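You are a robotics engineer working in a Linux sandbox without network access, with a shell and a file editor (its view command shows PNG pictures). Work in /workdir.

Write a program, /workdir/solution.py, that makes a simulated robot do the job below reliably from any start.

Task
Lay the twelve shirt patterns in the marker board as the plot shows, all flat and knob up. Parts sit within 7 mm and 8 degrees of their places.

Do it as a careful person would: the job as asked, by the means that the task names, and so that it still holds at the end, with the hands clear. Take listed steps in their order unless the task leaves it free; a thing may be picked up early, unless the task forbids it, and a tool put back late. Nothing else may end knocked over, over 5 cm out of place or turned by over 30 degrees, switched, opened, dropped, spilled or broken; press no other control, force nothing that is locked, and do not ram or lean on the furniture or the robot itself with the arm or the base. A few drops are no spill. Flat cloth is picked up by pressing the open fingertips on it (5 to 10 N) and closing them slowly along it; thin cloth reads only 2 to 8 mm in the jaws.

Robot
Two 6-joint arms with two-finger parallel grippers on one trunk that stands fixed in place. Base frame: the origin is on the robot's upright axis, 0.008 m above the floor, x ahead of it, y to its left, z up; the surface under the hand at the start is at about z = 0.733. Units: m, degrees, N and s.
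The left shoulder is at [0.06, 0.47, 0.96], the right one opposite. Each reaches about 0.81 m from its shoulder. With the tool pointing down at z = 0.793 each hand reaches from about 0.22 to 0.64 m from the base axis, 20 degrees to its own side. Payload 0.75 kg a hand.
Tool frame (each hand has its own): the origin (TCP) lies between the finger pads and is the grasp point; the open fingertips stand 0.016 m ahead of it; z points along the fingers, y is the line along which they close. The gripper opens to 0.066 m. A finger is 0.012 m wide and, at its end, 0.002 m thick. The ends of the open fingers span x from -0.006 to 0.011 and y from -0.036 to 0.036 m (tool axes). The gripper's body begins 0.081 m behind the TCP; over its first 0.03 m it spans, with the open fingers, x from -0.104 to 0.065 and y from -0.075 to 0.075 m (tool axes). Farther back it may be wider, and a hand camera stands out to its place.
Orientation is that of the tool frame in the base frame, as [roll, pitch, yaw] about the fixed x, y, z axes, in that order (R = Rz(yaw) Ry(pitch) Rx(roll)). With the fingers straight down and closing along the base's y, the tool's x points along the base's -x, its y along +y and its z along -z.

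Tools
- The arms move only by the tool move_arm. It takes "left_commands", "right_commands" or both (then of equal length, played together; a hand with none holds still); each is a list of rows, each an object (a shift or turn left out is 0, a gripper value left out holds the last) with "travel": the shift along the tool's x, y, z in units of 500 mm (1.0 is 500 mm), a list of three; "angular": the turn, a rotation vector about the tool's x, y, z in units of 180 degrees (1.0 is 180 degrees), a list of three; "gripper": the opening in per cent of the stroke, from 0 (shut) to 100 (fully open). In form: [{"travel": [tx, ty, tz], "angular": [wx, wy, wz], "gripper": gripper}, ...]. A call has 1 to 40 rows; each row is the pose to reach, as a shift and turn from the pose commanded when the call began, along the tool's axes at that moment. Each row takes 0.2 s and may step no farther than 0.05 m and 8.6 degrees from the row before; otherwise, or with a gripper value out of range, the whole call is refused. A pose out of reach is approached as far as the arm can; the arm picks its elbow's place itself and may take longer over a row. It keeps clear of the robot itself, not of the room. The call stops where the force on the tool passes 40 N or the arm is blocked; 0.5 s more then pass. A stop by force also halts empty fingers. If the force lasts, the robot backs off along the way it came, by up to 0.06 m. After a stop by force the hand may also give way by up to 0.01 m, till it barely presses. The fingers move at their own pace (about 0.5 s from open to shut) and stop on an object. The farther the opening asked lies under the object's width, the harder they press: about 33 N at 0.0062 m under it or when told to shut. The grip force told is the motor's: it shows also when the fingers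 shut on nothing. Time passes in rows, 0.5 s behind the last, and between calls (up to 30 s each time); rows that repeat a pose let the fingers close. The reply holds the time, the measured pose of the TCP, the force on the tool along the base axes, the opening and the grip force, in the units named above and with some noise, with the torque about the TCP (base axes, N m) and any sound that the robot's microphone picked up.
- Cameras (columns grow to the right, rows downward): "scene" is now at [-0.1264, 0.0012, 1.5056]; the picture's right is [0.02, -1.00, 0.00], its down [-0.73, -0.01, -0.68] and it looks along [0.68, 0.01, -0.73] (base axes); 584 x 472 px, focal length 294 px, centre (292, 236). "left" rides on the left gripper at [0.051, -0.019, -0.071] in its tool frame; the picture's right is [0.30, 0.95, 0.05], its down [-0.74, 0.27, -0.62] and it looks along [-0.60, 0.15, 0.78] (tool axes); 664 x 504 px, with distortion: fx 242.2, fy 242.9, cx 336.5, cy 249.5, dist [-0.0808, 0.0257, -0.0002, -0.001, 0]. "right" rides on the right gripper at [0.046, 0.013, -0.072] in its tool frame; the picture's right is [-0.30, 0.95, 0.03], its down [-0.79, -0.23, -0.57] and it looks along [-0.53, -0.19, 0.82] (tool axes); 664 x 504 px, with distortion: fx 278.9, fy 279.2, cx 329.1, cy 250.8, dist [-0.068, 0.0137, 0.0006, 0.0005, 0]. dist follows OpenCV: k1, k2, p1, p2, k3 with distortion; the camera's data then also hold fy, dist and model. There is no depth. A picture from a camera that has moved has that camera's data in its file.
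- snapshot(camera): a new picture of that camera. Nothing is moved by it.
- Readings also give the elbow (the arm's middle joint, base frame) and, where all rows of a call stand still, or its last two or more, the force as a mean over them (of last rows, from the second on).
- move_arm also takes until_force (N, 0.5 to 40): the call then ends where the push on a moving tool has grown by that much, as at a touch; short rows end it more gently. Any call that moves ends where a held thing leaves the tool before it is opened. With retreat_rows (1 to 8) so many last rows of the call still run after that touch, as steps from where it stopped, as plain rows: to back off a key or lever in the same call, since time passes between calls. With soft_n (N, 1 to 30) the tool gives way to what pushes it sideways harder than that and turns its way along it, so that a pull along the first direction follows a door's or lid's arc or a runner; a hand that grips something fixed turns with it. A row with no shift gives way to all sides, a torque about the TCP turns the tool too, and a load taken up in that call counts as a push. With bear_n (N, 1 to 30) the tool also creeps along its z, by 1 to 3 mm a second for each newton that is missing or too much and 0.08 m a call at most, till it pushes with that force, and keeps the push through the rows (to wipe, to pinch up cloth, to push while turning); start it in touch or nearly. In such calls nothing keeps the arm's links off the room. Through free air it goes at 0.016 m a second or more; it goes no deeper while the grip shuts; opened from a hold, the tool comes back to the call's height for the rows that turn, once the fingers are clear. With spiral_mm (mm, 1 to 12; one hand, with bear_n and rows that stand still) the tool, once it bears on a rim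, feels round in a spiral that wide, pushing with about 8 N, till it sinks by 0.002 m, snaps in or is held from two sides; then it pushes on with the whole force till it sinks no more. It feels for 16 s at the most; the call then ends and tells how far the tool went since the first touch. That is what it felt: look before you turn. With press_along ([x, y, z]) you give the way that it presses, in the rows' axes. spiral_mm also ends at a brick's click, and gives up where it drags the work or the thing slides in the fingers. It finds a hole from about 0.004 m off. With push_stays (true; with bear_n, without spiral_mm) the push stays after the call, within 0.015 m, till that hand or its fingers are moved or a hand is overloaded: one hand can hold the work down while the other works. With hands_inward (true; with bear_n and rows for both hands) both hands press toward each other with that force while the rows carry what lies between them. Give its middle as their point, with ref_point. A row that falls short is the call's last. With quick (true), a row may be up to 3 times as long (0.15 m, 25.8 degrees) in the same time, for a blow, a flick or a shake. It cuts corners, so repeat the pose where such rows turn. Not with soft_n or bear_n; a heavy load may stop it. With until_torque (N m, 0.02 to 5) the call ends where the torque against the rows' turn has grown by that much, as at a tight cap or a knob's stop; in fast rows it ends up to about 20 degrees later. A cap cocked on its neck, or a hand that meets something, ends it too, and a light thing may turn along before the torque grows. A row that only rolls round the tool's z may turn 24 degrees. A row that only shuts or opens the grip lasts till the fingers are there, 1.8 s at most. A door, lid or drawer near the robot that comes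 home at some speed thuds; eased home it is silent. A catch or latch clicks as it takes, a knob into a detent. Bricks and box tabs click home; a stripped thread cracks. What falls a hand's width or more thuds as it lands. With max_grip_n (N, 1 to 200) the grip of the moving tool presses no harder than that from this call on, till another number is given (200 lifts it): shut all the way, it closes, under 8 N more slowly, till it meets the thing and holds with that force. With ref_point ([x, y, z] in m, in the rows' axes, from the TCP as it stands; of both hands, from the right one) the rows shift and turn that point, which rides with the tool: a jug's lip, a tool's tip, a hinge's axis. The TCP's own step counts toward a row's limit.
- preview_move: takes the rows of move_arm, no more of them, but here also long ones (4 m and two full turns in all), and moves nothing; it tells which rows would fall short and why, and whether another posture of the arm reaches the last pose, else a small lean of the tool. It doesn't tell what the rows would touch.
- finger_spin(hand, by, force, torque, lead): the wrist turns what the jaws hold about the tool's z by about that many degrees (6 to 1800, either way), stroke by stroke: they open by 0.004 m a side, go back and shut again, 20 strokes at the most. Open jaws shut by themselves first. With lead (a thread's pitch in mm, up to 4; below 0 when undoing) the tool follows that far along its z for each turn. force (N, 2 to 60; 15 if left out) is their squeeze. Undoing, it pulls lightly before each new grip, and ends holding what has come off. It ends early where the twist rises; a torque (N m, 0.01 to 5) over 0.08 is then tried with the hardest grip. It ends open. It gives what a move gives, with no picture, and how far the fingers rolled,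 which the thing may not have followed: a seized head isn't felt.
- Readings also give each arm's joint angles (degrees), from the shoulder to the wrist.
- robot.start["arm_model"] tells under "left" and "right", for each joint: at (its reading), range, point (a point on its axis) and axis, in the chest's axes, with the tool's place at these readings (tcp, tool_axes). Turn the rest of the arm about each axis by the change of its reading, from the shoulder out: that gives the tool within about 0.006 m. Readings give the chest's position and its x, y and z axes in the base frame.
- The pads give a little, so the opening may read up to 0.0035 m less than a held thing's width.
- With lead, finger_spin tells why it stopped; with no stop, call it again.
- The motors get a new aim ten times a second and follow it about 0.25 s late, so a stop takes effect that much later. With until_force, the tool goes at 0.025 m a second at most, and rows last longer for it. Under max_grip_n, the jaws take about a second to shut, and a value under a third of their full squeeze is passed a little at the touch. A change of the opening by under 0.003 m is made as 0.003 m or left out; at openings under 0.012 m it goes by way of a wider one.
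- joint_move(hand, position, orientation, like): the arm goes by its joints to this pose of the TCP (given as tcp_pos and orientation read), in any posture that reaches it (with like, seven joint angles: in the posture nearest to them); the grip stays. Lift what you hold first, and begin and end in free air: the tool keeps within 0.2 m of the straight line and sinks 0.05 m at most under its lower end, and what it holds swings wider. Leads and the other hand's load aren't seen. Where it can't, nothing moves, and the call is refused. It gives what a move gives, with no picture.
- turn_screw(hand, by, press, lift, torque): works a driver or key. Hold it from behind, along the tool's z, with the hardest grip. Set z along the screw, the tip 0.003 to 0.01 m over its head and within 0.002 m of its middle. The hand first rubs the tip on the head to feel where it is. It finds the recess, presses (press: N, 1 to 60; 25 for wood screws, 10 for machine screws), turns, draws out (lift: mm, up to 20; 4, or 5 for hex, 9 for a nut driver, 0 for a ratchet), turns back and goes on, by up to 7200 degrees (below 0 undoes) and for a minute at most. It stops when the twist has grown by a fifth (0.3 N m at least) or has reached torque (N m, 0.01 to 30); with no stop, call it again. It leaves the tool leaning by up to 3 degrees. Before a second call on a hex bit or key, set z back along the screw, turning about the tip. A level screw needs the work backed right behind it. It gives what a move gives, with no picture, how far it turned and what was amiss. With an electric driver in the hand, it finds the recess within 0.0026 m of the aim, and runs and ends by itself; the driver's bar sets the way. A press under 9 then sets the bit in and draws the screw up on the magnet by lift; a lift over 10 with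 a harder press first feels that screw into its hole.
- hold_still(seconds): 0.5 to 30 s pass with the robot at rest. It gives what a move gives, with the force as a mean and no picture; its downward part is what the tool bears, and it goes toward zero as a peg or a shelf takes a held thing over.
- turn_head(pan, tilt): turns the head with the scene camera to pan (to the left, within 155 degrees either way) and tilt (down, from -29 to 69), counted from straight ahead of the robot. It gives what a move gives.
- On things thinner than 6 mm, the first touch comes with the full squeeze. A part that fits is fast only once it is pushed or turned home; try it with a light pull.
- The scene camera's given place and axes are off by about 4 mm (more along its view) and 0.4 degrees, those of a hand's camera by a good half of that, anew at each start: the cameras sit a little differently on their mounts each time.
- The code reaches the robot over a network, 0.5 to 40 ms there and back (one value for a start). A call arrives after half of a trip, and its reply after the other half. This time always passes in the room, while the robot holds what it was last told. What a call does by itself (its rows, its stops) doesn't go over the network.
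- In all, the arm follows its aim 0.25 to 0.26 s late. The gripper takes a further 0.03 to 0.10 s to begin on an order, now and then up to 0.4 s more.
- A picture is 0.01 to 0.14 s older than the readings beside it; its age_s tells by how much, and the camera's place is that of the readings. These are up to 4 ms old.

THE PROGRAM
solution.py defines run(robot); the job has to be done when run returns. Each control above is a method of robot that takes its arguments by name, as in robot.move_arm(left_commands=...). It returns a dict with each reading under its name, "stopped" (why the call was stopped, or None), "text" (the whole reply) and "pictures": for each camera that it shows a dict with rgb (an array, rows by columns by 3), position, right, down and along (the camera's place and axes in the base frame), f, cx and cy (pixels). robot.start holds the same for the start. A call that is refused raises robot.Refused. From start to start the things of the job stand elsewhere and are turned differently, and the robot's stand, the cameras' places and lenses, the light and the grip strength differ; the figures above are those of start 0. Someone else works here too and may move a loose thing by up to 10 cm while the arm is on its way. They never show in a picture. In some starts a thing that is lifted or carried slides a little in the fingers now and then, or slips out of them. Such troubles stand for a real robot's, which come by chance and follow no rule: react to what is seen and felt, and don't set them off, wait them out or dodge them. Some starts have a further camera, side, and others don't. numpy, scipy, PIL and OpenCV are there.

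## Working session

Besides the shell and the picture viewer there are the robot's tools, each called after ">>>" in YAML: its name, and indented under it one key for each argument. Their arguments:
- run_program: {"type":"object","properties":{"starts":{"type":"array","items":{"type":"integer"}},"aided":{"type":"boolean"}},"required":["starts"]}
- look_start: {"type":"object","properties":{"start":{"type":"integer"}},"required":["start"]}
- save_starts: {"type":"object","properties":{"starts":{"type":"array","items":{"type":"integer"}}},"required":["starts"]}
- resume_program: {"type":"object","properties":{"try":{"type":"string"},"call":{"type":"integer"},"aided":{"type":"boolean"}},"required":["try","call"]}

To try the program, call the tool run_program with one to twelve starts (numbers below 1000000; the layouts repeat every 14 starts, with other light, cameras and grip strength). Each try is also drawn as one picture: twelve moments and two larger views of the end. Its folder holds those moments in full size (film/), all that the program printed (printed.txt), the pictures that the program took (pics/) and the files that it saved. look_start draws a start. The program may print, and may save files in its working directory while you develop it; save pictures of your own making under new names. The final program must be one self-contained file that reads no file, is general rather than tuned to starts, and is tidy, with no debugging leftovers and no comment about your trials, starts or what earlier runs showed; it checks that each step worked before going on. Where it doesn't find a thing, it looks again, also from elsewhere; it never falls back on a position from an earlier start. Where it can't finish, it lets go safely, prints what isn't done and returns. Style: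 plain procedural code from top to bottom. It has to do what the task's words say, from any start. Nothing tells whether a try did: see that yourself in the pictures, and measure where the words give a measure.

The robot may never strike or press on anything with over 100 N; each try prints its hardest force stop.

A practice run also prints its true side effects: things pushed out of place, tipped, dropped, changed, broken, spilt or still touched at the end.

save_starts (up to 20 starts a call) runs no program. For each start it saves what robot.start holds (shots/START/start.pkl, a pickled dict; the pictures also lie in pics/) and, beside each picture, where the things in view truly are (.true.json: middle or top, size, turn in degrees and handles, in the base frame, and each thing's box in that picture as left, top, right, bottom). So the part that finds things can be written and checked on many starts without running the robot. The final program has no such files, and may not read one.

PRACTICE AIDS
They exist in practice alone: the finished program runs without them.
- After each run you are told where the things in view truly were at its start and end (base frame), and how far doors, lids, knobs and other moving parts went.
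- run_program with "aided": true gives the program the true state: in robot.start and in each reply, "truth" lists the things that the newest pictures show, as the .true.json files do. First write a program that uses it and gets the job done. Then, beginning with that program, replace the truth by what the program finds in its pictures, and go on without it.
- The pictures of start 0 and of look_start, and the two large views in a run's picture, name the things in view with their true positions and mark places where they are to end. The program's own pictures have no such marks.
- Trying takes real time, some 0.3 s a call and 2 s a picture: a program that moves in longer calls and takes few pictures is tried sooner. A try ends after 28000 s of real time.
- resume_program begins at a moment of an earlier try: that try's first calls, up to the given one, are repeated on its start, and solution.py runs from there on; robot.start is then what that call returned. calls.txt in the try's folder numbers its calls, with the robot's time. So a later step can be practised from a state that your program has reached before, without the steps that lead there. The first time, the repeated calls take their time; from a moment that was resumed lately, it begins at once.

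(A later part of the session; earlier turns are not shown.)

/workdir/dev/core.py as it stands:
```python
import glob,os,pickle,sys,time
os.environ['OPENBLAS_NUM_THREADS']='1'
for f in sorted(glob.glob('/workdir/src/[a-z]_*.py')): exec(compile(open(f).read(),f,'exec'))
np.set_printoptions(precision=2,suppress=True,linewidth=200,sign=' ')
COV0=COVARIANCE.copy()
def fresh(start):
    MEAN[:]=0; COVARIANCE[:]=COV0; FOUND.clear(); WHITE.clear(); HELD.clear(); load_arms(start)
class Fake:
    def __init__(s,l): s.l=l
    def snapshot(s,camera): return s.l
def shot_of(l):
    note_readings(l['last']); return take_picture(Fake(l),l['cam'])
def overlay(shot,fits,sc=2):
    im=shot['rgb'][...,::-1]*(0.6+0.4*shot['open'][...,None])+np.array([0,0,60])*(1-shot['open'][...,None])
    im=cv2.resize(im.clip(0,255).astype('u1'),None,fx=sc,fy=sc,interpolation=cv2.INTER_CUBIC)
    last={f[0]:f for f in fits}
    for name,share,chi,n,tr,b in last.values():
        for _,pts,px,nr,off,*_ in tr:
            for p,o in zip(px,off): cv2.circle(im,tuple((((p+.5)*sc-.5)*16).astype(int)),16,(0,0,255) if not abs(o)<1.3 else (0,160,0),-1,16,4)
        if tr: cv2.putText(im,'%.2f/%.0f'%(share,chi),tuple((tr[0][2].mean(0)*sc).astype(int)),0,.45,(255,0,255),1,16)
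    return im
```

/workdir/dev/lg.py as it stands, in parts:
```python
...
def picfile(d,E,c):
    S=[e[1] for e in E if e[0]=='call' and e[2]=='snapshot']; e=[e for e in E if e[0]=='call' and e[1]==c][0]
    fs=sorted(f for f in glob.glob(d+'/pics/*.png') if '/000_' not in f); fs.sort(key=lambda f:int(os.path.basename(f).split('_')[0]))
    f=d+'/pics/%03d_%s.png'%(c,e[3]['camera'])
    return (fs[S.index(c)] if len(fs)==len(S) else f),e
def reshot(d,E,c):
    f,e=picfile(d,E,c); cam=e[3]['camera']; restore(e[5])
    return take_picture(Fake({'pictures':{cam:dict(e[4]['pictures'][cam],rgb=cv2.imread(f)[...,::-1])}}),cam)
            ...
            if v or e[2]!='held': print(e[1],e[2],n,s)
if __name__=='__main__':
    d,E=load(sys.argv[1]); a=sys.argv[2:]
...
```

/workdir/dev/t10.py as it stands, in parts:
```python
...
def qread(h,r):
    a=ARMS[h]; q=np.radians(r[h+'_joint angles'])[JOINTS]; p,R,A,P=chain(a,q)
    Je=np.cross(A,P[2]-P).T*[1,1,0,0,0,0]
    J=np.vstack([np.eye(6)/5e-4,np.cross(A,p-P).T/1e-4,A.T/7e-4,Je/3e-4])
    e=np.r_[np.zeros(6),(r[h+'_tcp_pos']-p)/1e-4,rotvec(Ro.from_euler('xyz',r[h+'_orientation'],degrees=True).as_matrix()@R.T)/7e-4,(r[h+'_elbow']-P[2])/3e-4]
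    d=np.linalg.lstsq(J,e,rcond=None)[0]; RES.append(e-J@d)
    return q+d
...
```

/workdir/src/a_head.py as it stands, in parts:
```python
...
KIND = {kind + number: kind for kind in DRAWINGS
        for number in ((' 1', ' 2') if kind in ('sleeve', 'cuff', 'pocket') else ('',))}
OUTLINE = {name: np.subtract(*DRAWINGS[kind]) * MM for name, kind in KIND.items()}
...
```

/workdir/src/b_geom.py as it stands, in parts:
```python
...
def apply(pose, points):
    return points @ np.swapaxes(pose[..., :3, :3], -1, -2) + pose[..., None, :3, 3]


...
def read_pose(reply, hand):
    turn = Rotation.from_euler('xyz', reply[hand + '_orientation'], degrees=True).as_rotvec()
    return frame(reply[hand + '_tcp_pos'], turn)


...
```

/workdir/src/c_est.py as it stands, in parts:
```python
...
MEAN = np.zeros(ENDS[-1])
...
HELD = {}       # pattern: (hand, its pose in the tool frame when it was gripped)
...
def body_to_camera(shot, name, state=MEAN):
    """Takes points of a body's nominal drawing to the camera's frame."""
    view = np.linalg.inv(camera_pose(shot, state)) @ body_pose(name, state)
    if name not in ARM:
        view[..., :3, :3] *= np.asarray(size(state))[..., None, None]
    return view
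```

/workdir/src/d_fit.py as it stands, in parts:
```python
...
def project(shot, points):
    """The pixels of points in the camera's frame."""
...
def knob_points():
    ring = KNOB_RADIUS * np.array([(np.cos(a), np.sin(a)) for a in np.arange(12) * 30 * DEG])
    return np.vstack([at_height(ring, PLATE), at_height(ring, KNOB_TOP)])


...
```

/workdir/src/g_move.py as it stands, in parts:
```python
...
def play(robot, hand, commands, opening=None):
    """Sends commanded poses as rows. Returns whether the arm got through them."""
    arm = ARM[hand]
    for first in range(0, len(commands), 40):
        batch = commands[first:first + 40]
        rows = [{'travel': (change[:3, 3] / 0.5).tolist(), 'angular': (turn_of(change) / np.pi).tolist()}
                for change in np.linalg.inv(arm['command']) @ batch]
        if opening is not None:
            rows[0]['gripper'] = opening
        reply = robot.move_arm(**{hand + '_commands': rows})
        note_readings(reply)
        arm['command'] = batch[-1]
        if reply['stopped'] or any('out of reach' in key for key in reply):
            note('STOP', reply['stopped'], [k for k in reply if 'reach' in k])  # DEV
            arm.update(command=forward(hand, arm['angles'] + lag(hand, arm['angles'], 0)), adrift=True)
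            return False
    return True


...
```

```bash
cd /workdir/dev && for s in 1 2 3 6; do python3 lg.py 011_start$s | grep -E " flat " | awk '{printf "%s:%s/%s/%s  ", substr($3,1,4), $(NF-3),$(NF-2),$(NF-1)}'; echo; python3 lg.py 011_start$s | grep " laid " | sed 's/.*off//' | tr '\n' ' '; echo; echo; done
```

```text
cuff:-0.44/0.01/30.00  cuff:-0.95/3.06/1.00  cuff:-0.66/-0.28/3.00  pock:-0.07/0.45/1.00  pock:-0.20/0.05/15.00  pock:0.06/0.95/1.00  cuff:-0.95/-0.10/30.00  cuff:-0.36/4.40/-1.00  cuff:-0.82/3.31/-1.00  cuff:-0.84/2.63/-1.00  cuff:-0.36/0.61/-1.00  coll:-0.08/0.52/17.59  coll:0.20/0.95/2.00  coll:-0.07/0.02/30.20  coll:-0.20/0.56/-1.00  yoke:0.10/0.78/-1.00  slee:-0.31/0.00/2.00  righ:0.02/0.21/1.00  slee:-0.60/-0.19/-1.00  left:-0.61/0.22/-1.00  back:0.06/0.48/1.00  
 [-0.23 1.28] 1.6  [-1.37 -1.09] 0.1  [0.45 1.98] 0.1  [0.49 1.99] 0.4  [-1.26 1.92] 0.4  [0.26 2.03] 0.2  [0.53 2.04] -0.1  [1.61 2.12] -0.3  [2.15 0.20] 0.2  [1.59 1.33] 0.6  [-0.20 3.71] 0.0  [-0.06 3.04] -0.1  [0.82 0.91] -0.0  [1.09 1.04] 0.0  [-1.27 2.15] 0.2  [-0.78 -0.70] -0.3 

cuff:-0.87/-0.04/52.39  cuff:-0.14/0.20/2.00  pock:-0.33/0.20/16.00  pock:-0.23/0.50/-1.00  pock:0.07/0.55/31.00  pock:0.25/0.47/1.00  cuff:-0.34/0.03/30.59  cuff:-0.48/-0.03/1.00  coll:-0.31/0.26/33.20  coll:0.43/0.67/1.00  coll:-0.54/0.25/-1.00  yoke:-0.16/0.31/28.59  yoke:-0.28/0.76/2.00  slee:-0.12/0.12/-1.00  righ:-0.06/0.43/-1.00  slee:-0.30/-0.02/-1.00  left:0.03/0.21/1.00  back:0.05/0.61/2.00  
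 [1.99 -0.42] 0.0  [1.07 2.09] -0.5  [0.13 2.79] 0.4  [3.36 0.42] -0.2  [2.49 1.98] 0.1  [0.23 3.02] 0.2  [1.20 2.21] -0.3  [-0.21 3.48] -0.0  [2.57 1.54] -0.3  [1.81 3.08] -0.7  [-0.27 1.78] -0.2  [0.08 1.11] 0.1 

cuff:-1.62/0.50/-1.00  pock:-0.12/0.28/1.00  pock:-0.16/-0.03/-1.00  pock:0.54/1.43/4.00  cuff:-0.04/0.98/1.40  coll:-0.17/1.82/2.00  coll:-0.53/-0.19/2.00  coll:-0.06/0.58/1.00  yoke:-0.55/0.40/1.00  slee:0.02/0.39/2.00  righ:-0.44/0.04/37.98  righ:0.09/0.17/-1.00  slee:0.07/0.18/-1.00  left:-0.73/0.12/13.98  left:-0.19/0.12/1.00  back:0.10/0.18/3.00  pock:1.10/1.91/2.00  
 [2.35 1.78] 0.2  [0.92 2.10] -0.4  [1.09 7.94] -0.2  [-1.48 1.61] 0.2  [1.43 -0.07] 0.5  [0.71 1.45] 0.1  [8.78 -7.09] -0.5  [2.93 1.27] 0.2  [1.17 1.24] 0.0  [-0.20 0.09] -0.0  [0.97 1.86] -0.0  [1.81 0.23] 0.1  [1.84 2.44] -0.0  [0.19 1.05] 0.1  [-0.65 0.09] -0.0 

cuff:-2.51/0.15/-1.00  pock:-0.07/0.51/25.00  pock:0.21/0.76/2.00  pock:-0.50/-0.10/27.00  pock:-0.03/0.47/1.00  cuff:-0.81/-0.12/31.00  cuff:-0.48/-0.24/4.00  cuff:-1.88/-1.48/-1.00  coll:-0.29/0.65/-1.00  coll:-0.95/0.23/28.00  coll:-0.70/0.31/2.00  yoke:-1.92/-0.24/19.77  yoke:-0.03/0.39/3.00  slee:-0.30/-0.08/2.00  righ:0.00/0.00/39.00  slee:-0.11/-0.01/1.00  left:0.03/0.16/-1.00  back:-0.06/0.32/1.00  
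 [-0.36 2.03] 0.1  [-0.33 2.59] -0.1  [0.74 2.14] -0.3  [2.18 0.82] -0.3  [0.00 3.28] 0.1  [0.05 2.50] 0.3  [0.69 1.40] 0.1  [-0.86 0.68] 0.1  [1.91 0.17] 0.2  [-1.62 2.85] 0.1  [-0.00 0.17] -0.1 
```

```bash
cd /workdir/dev && cat > zm.py <<'E'
from lg import *
from functools import lru_cache
load=lru_cache(4)(load)
def pname(a): return [n for n in KIND if n.replace(' ','')==a][0]
def zoom(spec,w=160,h=120,sc=2.5):
    r,c,n=spec.split(':'); d,E=load(r.replace('_','_start')); n=pname(n)
    c=max(e[1] for e in E if e[0]=='call' and e[2]=='snapshot' and e[1]<=int(c))
    shot=reshot(d,E,c); F=[f for e in E if e[0]=='fits' and e[1]==c for f in e[2]]
    own=[f for f in F if f[0]==n and f[4]]
    p=own[-1][4][0][2].mean(0) if own else project(shot,body_to_camera(shot,n)[:3,3])
    k=2.2 if np.ptp(OUTLINE[n],axis=0).min()>.05 else 1
    im=overlay(shot,F,sc/k); im=cv2.getRectSubPix(im,(int(w*sc),int(h*sc)),tuple(float(v) for v in p*sc/k)); cv2.putText(im,spec,(5,16),0,.5,(0,255,255),1); return im
if __name__=='__main__':
    ims=[zoom(a) for a in sys.argv[1:]]; cols=min(4,len(ims))
    while len(ims)%cols: ims.append(ims[0]*0)
    cv2.imwrite('a.png',np.vstack([np.hstack(ims[i:i+cols]) for i in range(0,len(ims),cols)]))
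E
python3 zm.py 011_1:405:collarstand 011_1:407:collarstand 011_2:361:collarstand 011_3:133:pocket1 011_3:209:pocket2 011_3:369:collar 011_3:563:sleeve2 011_6:267:cuff2 011_6:283:cuff2 011_6:288:cuff2 011_2:149:pocket2 011_1:403:cuff1
```

```text
(no output)
```

View /workdir/dev/a.png

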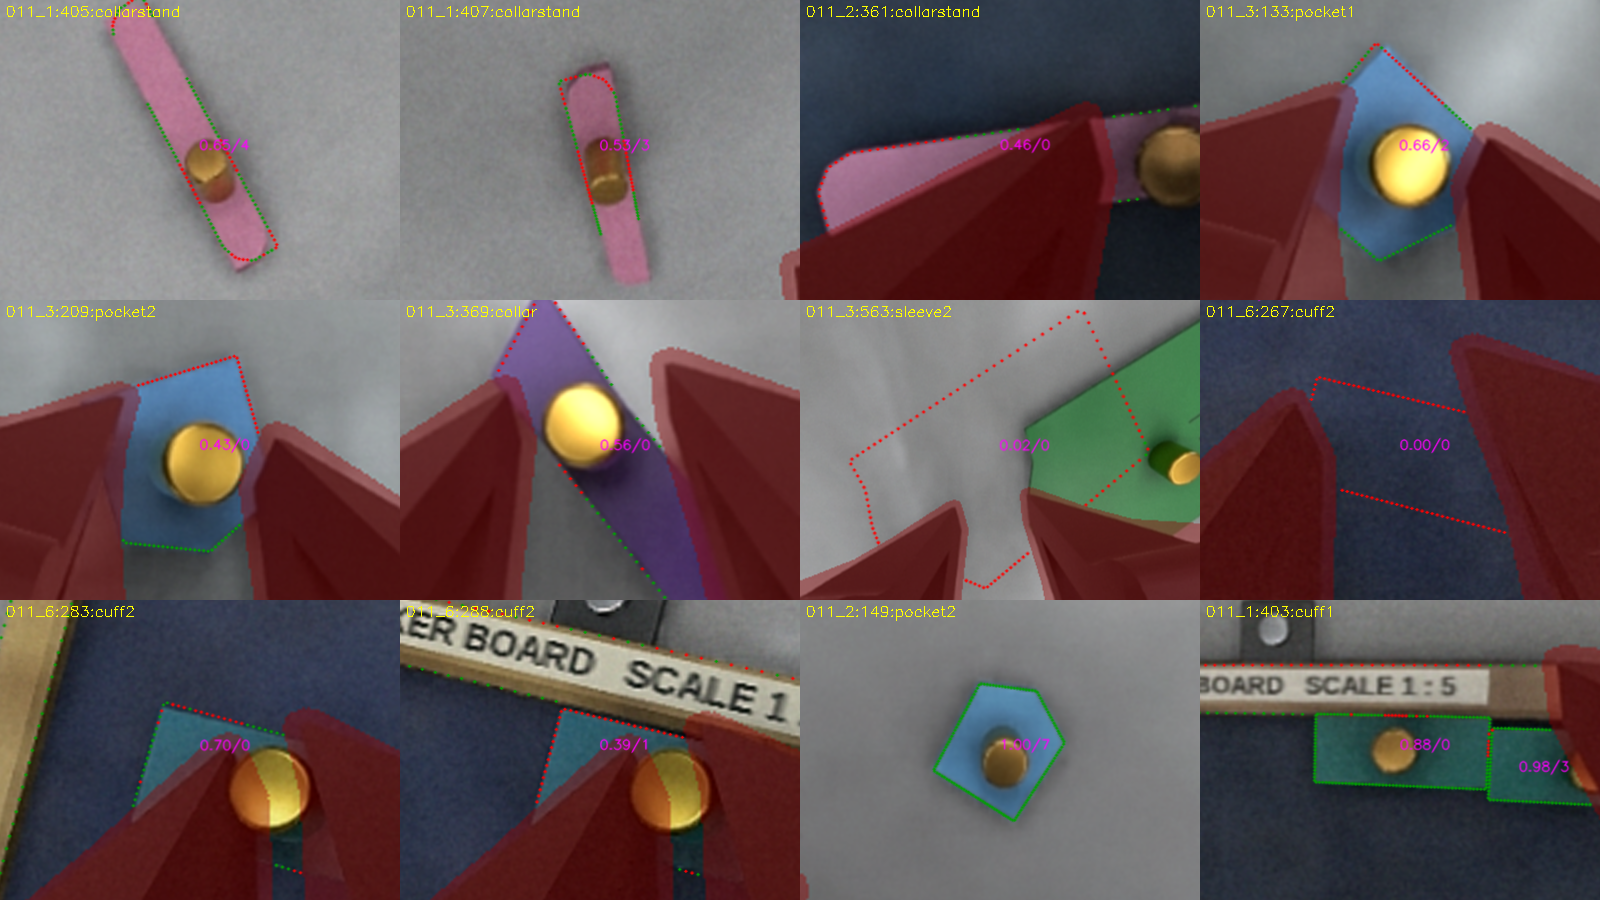

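```bash
cd /workdir/dev && f(){ python3 lg.py "$@" | cut -c1-200; echo; }; f 011_start1 0 405 0 | grep -E "cuff 1|unsett" | grep -v pregrip | tail -22;  f 011_start3 212 285 1 | grep -vE "fits|route|pack" | head -32; cat > u13.py <<'E'
from lg import *
import re
for r in sys.argv[1:]:
    d,E=load(r)
    for e in E:
        if e[0]=='call' and e[2]=='move_arm':
            h='left' if 'left_commands' in e[3] else 'right'
            k=[k for k in e[4] if 'reach' in k]
            if k or e[4]['stopped']: print(r,e[1],h,e[4]['stopped'],e[4][h+'_joint angles'],e[4][h+'_tcp_pos'],re.sub(r'row [\d, ]+\(','(',e[4][k[0]])[:150] if k else '')
            s=[k for k in e[4] if 'sound' in k or 'hear' in k or 'micro' in k]
            if s: print(r,e[1],s,e[4][s[0]])
E
python3 u13.py 011_start2 011_start3 011_start6
```

```text
32 missing cuff 1 collar stand collar pocket 2 pocket 1 cuff 2
131 unsettled 7.49 False
168 unsettled 1.34 False
232 plan cuff 1 left 0 285 0.14 5.63 [0.40 0.03]
256 flat cuff 1 -0.95 -0.10 30.00 1.00
256 plan cuff 1 right -29 285 0.68 0.81 None
291 unsettled 1.04 False
297 flat cuff 1 -0.36 4.40 -1.00 0.99
297 laid cuff 1 err [-3.26 -6.75 1.87] 0.2 tilt 0/5.7 z [0.742, 0.761] off [-1.26 1.92] 0.4
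297 plan cuff 1 right -29 285 0.92 0.81 None
320 unsettled 1.46 False
326 flat cuff 1 -0.82 3.31 -1.00 0.96
326 laid cuff 1 err [-4.01 -7.10 1.00] -0.0 tilt 0/5.0 z [0.742, 0.761] off [0.26 2.03] 0.2
326 plan cuff 1 right -29 285 0.93 0.81 None
359 flat cuff 1 -0.84 2.63 -1.00 0.98
359 laid cuff 1 err [-2.99 -6.34 0.55] -0.4 tilt 0/4.0 z [0.742, 0.761] off [0.53 2.04] -0.1
359 plan cuff 1 right -29 285 0.97 0.81 None
397 unsettled 1.72 False
403 flat cuff 1 -0.36 0.61 -1.00 0.87
403 laid cuff 1 err [-3.80 -6.34 -0.40] -0.5 tilt 0/0.0 z [0.742, 0.761] off [1.61 2.12] -0.3
213 settled 0 0.82
217 settled 2 1.15
218 pregrip pocket 2 err [4.61 0.20 0.82] 0.1 tilt 0/0.0 z [0.733, 0.754]
219 grip 11.00
221 held pocket 2 err [2.96 -4.81 4.36] -3.2 tilt 0/7.4 z [0.784, 0.805] slid [-3.24 -4.56 2.86] [-7.33 0.48 -3.49]
223 held pocket 2 err [-2.01 2.16 3.05] -3.4 tilt 7/0.4 z [0.784, 0.809] slid [-3.21 -4.10 2.85] [-7.37 0.49 -3.82]
224 settled 1 0.72
225 held pocket 2 err [-2.22 1.44 3.55] -3.0 tilt 7/0.7 z [0.763, 0.788] slid [-3.15 -4.74 2.84] [-6.72 0.38 -3.44]
226 settled 1 0.86
227 held pocket 2 err [-1.95 1.72 3.00] -3.2 tilt 6/0.4 z [0.75, 0.774] slid [-3.27 -4.59 2.93] [-6.64 0.05 -3.24]
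228 settled 1 0.42
230 held pocket 2 err [-2.11 1.62 3.00] -3.4 tilt 7/0.7 z [0.744, 0.768] slid [-3.24 -4.38 2.92] [-6.43 -0.12 -3.05]
234 unsettled 3.61 False
238 unsettled 4.15 False
239 held pocket 2 err [-1.39 2.31 3.35] -1.3 tilt 4/0.8 z [0.743, 0.766] slid [-3.48 -4.22 3.19] [-6.00 0.75 -4.33]
244 flat pocket 2 -0.16 -0.03 -1.00 0.99
244 laid pocket 2 err [1.38 -0.35 1.11] -0.7 tilt 0/0.0 z [0.744, 0.764] off [1.09 7.94] -0.2
244 plan pocket 2 right -20 285 0.42 0.41 None
250 settled 1 1.36
254 settled 2 1.06
255 pregrip pocket 2 err [1.22 -0.67 1.13] -0.4 tilt 0/0.0 z [0.744, 0.764]
256 grip 11.00
258 held pocket 2 err [1.11 -1.32 1.12] -0.1 tilt 3/0.8 z [0.786, 0.809] slid [-0.12 0.50 0.20] [-0.20 0.02 0.23]
260 held pocket 2 err [1.56 -0.11 0.57] -0.4 tilt 2/0.3 z [0.788, 0.81] slid [-0.13 0.48 0.25] [-0.40 0.01 0.26]
263 settled 3 1.63
264 held pocket 2 err [1.42 -0.85 1.09] -0.6 tilt 2/0.3 z [0.766, 0.788] slid [-0.03 0.43 0.69] [-0.57 0.04 0.36]
265 settled 1 1.19
266 held pocket 2 err [0.98 -0.79 1.94] -0.7 tilt 2/0.7 z [0.752, 0.774] slid [-0.03 0.44 0.90] [-0.83 0.04 0.33]
268 settled 2 0.66
270 held pocket 2 err [1.15 -0.29 1.80] -0.9 tilt 1/0.4 z [0.744, 0.765] slid [-0.13 0.46 0.84] [-1.11 0.03 0.29]
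270 settled 0 0.89
274 unsettled 2.02 False
011_start2 87 left None [21.0, 1.9, 0.0, 152.0, 8.6, 39.1, -161.1] [0.2009, 0.396, 0.7947] (row 5: the arm would meet the robot's body; short by 0.01 m and 0.0 degrees)
011_start3 385 right None [48.0, 69.5, 0.0, 24.0, 2.7, 63.2, 1.1] [0.5089, 0.0415, 0.8082] (row 1: joint 2 at its end (1 is at the shoulder); short by 0.01 m and 0.0 degrees)
011_start3 387 right None [48.1, 71.0, 0.0, 24.1, 2.5, 61.3, 1.0] [0.5096, 0.043, 0.7921] (row 2: joint 2 at its end (1 is at the shoulder); short by 0.01 m and 1.0 degrees)
011_start3 389 right None [48.2, 71.0, 0.0, 25.7, 2.5, 59.5, 1.0] [0.5088, 0.0427, 0.7831] (row 1: joint 2 at its end (1 is at the shoulder); short by 0.011 m and 0.0 degrees)
011_start3 390 right None [48.2, 71.1, 0.0, 27.3, 2.5, 58.3, 0.8] [0.5074, 0.0414, 0.7742] (row 1: joint 2 at its end (1 is at the shoulder); short by 0.016 m and 1.0 degrees)
011_start3 392 right None [48.2, 71.1, 0.0, 28.0, 2.5, 57.5, 0.8] [0.5068, 0.0413, 0.7708] (row 1: joint 2 at its end (1 is at the shoulder); short by 0.009 m and 0.0 degrees)
011_start3 393 right None [48.2, 71.1, 0.0, 28.6, 2.5, 56.4, 0.7] [0.5076, 0.042, 0.7683] (row 1: joint 2 at its end (1 is at the shoulder); short by 0.012 m and 0.0 degrees)
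011_start6 294 right None [38.3, 51.1, 0.0, 58.5, -2.6, 32.8, -175.2] [0.5932, -0.0555, 0.8428] (row 2: joint 6 at its end (1 is at the shoulder); short by 0.025 m and 8.0 degrees)
011_start6 297 right None [38.3, 51.1, 0.0, 58.5, -2.5, 35.2, -175.2] [0.5881, -0.06, 0.838] (row 1: joint 6 at its end (1 is at the shoulder); short by 0.012 m and 5.0 degrees)
011_start6 553 ['heard'] thud
```

```bash
cd /workdir/dev && python3 lg.py 011_start3 380 386 1 | cut -c1-200; cat > u14.py <<'E'
from zm import *
ims=[];ims2=[]
for spec in sys.argv[1:]:
    r,c,n=spec.split(':'); d,E=load(r.replace('_','_start')); n=pname(n)
    c=max(e[1] for e in E if e[0]=='call' and e[2]=='snapshot' and e[1]<=int(c))
    shot=reshot(d,E,c); st=[e for e in E if e[0]=='fits' and e[1]==c][0][4]; MEAN[:]=st['MEAN'] if (n in st['HELD'])==(n in HELD) else MEAN
    px=project(shot,apply(body_to_camera(shot,n),knob_points())); p=px.mean(0).round()
    rgb=cv2.getRectSubPix(shot['rgb'].astype('f4'),(66,66),tuple(p-.5)); b=(rgb[...,0]-rgb[...,2])/(rgb[...,0]+rgb[...,2]+20)
    for im,L in((rgb[...,::-1]*1.3,ims),(np.repeat((b*200+100)[...,None],3,2),ims2)):
        im=cv2.resize(im.clip(0,255).astype('u1'),None,fx=3,fy=3,interpolation=cv2.INTER_CUBIC)
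        for q in cv2.convexHull(px.astype('f4'))[:,0]: cv2.circle(im,tuple((((q-p+33.5)*3-.5)).round().astype(int)),1,(0,255,0),-1)
        L.append(im)
cv2.imwrite('a.png',np.vstack([np.hstack(L[i:i+8]) for i in range(0,len(ims),8) for L in (ims,ims2)]))
E
python3 u14.py 011_1:295:cuff1 011_1:297:cuff1 011_1:292:cuff1 011_2:358:collarstand 011_3:133:pocket1 011_3:258:pocket2 011_3:379:collar 011_6:283:cuff2 009_0:264:yoke 009_0:269:yoke 009_0:287:yoke 009_0:206:collarstand 009_0:106:pocket1 009_0:98:pocket1 009_0:323:sleeve2 009_0:253:collar
```

```text
380 grip 11.00
382 held collar err [1.51 -1.49 2.84] 1.2 tilt 0/9.8 z [0.784, 0.805] slid [-1.31 -3.38 2.06] [9.39 1.72 1.55]
382 route 8.20
382  fits colr:37/11 colr:84/9 rigt:97/0
384 held collar err [-2.68 -0.61 3.94] 0.6 tilt 9/0.9 z [0.783, 0.808] slid [-0.52 -4.09 2.71] [9.64 1.69 1.55]
384 pack 4.20 [0.00 -2.10] [1.80 1.50] [0.00 0.00]
384  fits boad:95/0 colr:80/2 cuf2:91/2 poc1:100/2 poc2:100/1
385 STOP None ['right hand out of reach, approached as far as the arm can']
385 unsettled 22.78 True
386 held collar err [-3.33 -0.66 4.73] -0.0 tilt 9/1.4 z [0.783, 0.808] slid [-0.47 -4.88 3.38] [7.44 0.84 0.93]
386 pack 4.20 [0.00 -2.10] [1.80 1.50] [0.00 0.00]
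386  fits boad:95/0 colr:86/1 cuf2:94/0 poc1:100/0 poc2:100/0Traceback (most recent call last):
  File "/workdir/dev/u14.py", line 6, in <module>
    shot=reshot(d,E,c); st=[e for e in E if e[0]=='fits' and e[1]==c][0][4]; MEAN[:]=st['MEAN'] if (n in st['HELD'])==(n in HELD) else MEAN
  File "/workdir/dev/lg.py", line 17, in reshot
    f,e=picfile(d,E,c); cam=e[3]['camera']; restore(e[5])
                                            ~~~~~~~^^^^^^
  File "/workdir/dev/lg.py", line 7, in restore
    MEAN[:]=st['MEAN']
    ~~~~^^^
ValueError: could not broadcast input array from shape (148,) into shape (149,)
```

View /workdir/dev/a.png

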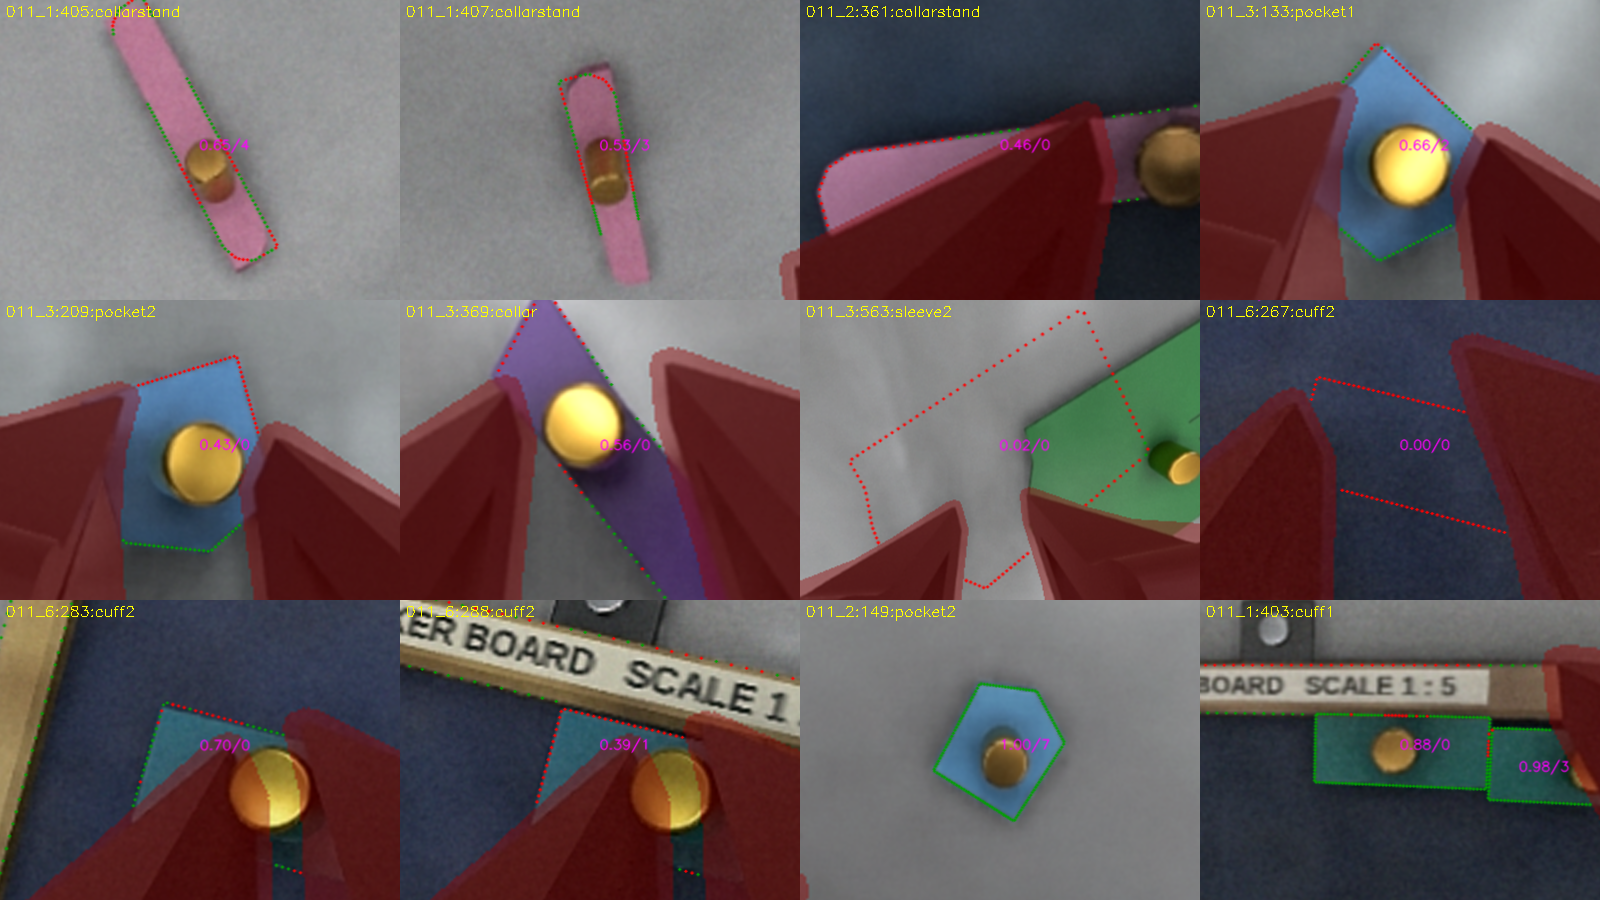

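```bash
cd /workdir/dev && python3 lg.py 011_start2 | grep -E "laid (yoke|sleeve|collar|pocket)|pregrip yoke" | cut -c1-30 | tr '\n' ' '; python3 u14.py 011_1:295:cuff1 011_1:297:cuff1 011_1:292:cuff1 011_2:358:collarstand 011_3:133:pocket1 011_3:258:pocket2 011_3:379:collar 011_6:283:cuff2 $(python3 lg.py 011_start2 | grep -E "laid (yoke|sleeve 1|collar|pocket)|pregrip yoke" | sed -E 's/^([0-9]+) [a-z]+ (.*) err.*/011_2:\1:\2/; s/ //g')
```

```text
199 laid pocket 2 err [1.32 -4 262 laid pocket 1 err [1.34 -4 399 laid collar stand err [1.8 439 laid collar err [1.62 -4.5 447 pregrip yoke err [4.42 -3. 475 pregrip yoke err [2.55 -4. 501 laid yoke err [1.83 -4.42  530 laid sleeve 1 err [1.27 -3 607 laid sleeve 2 err [1.15 -3 
```

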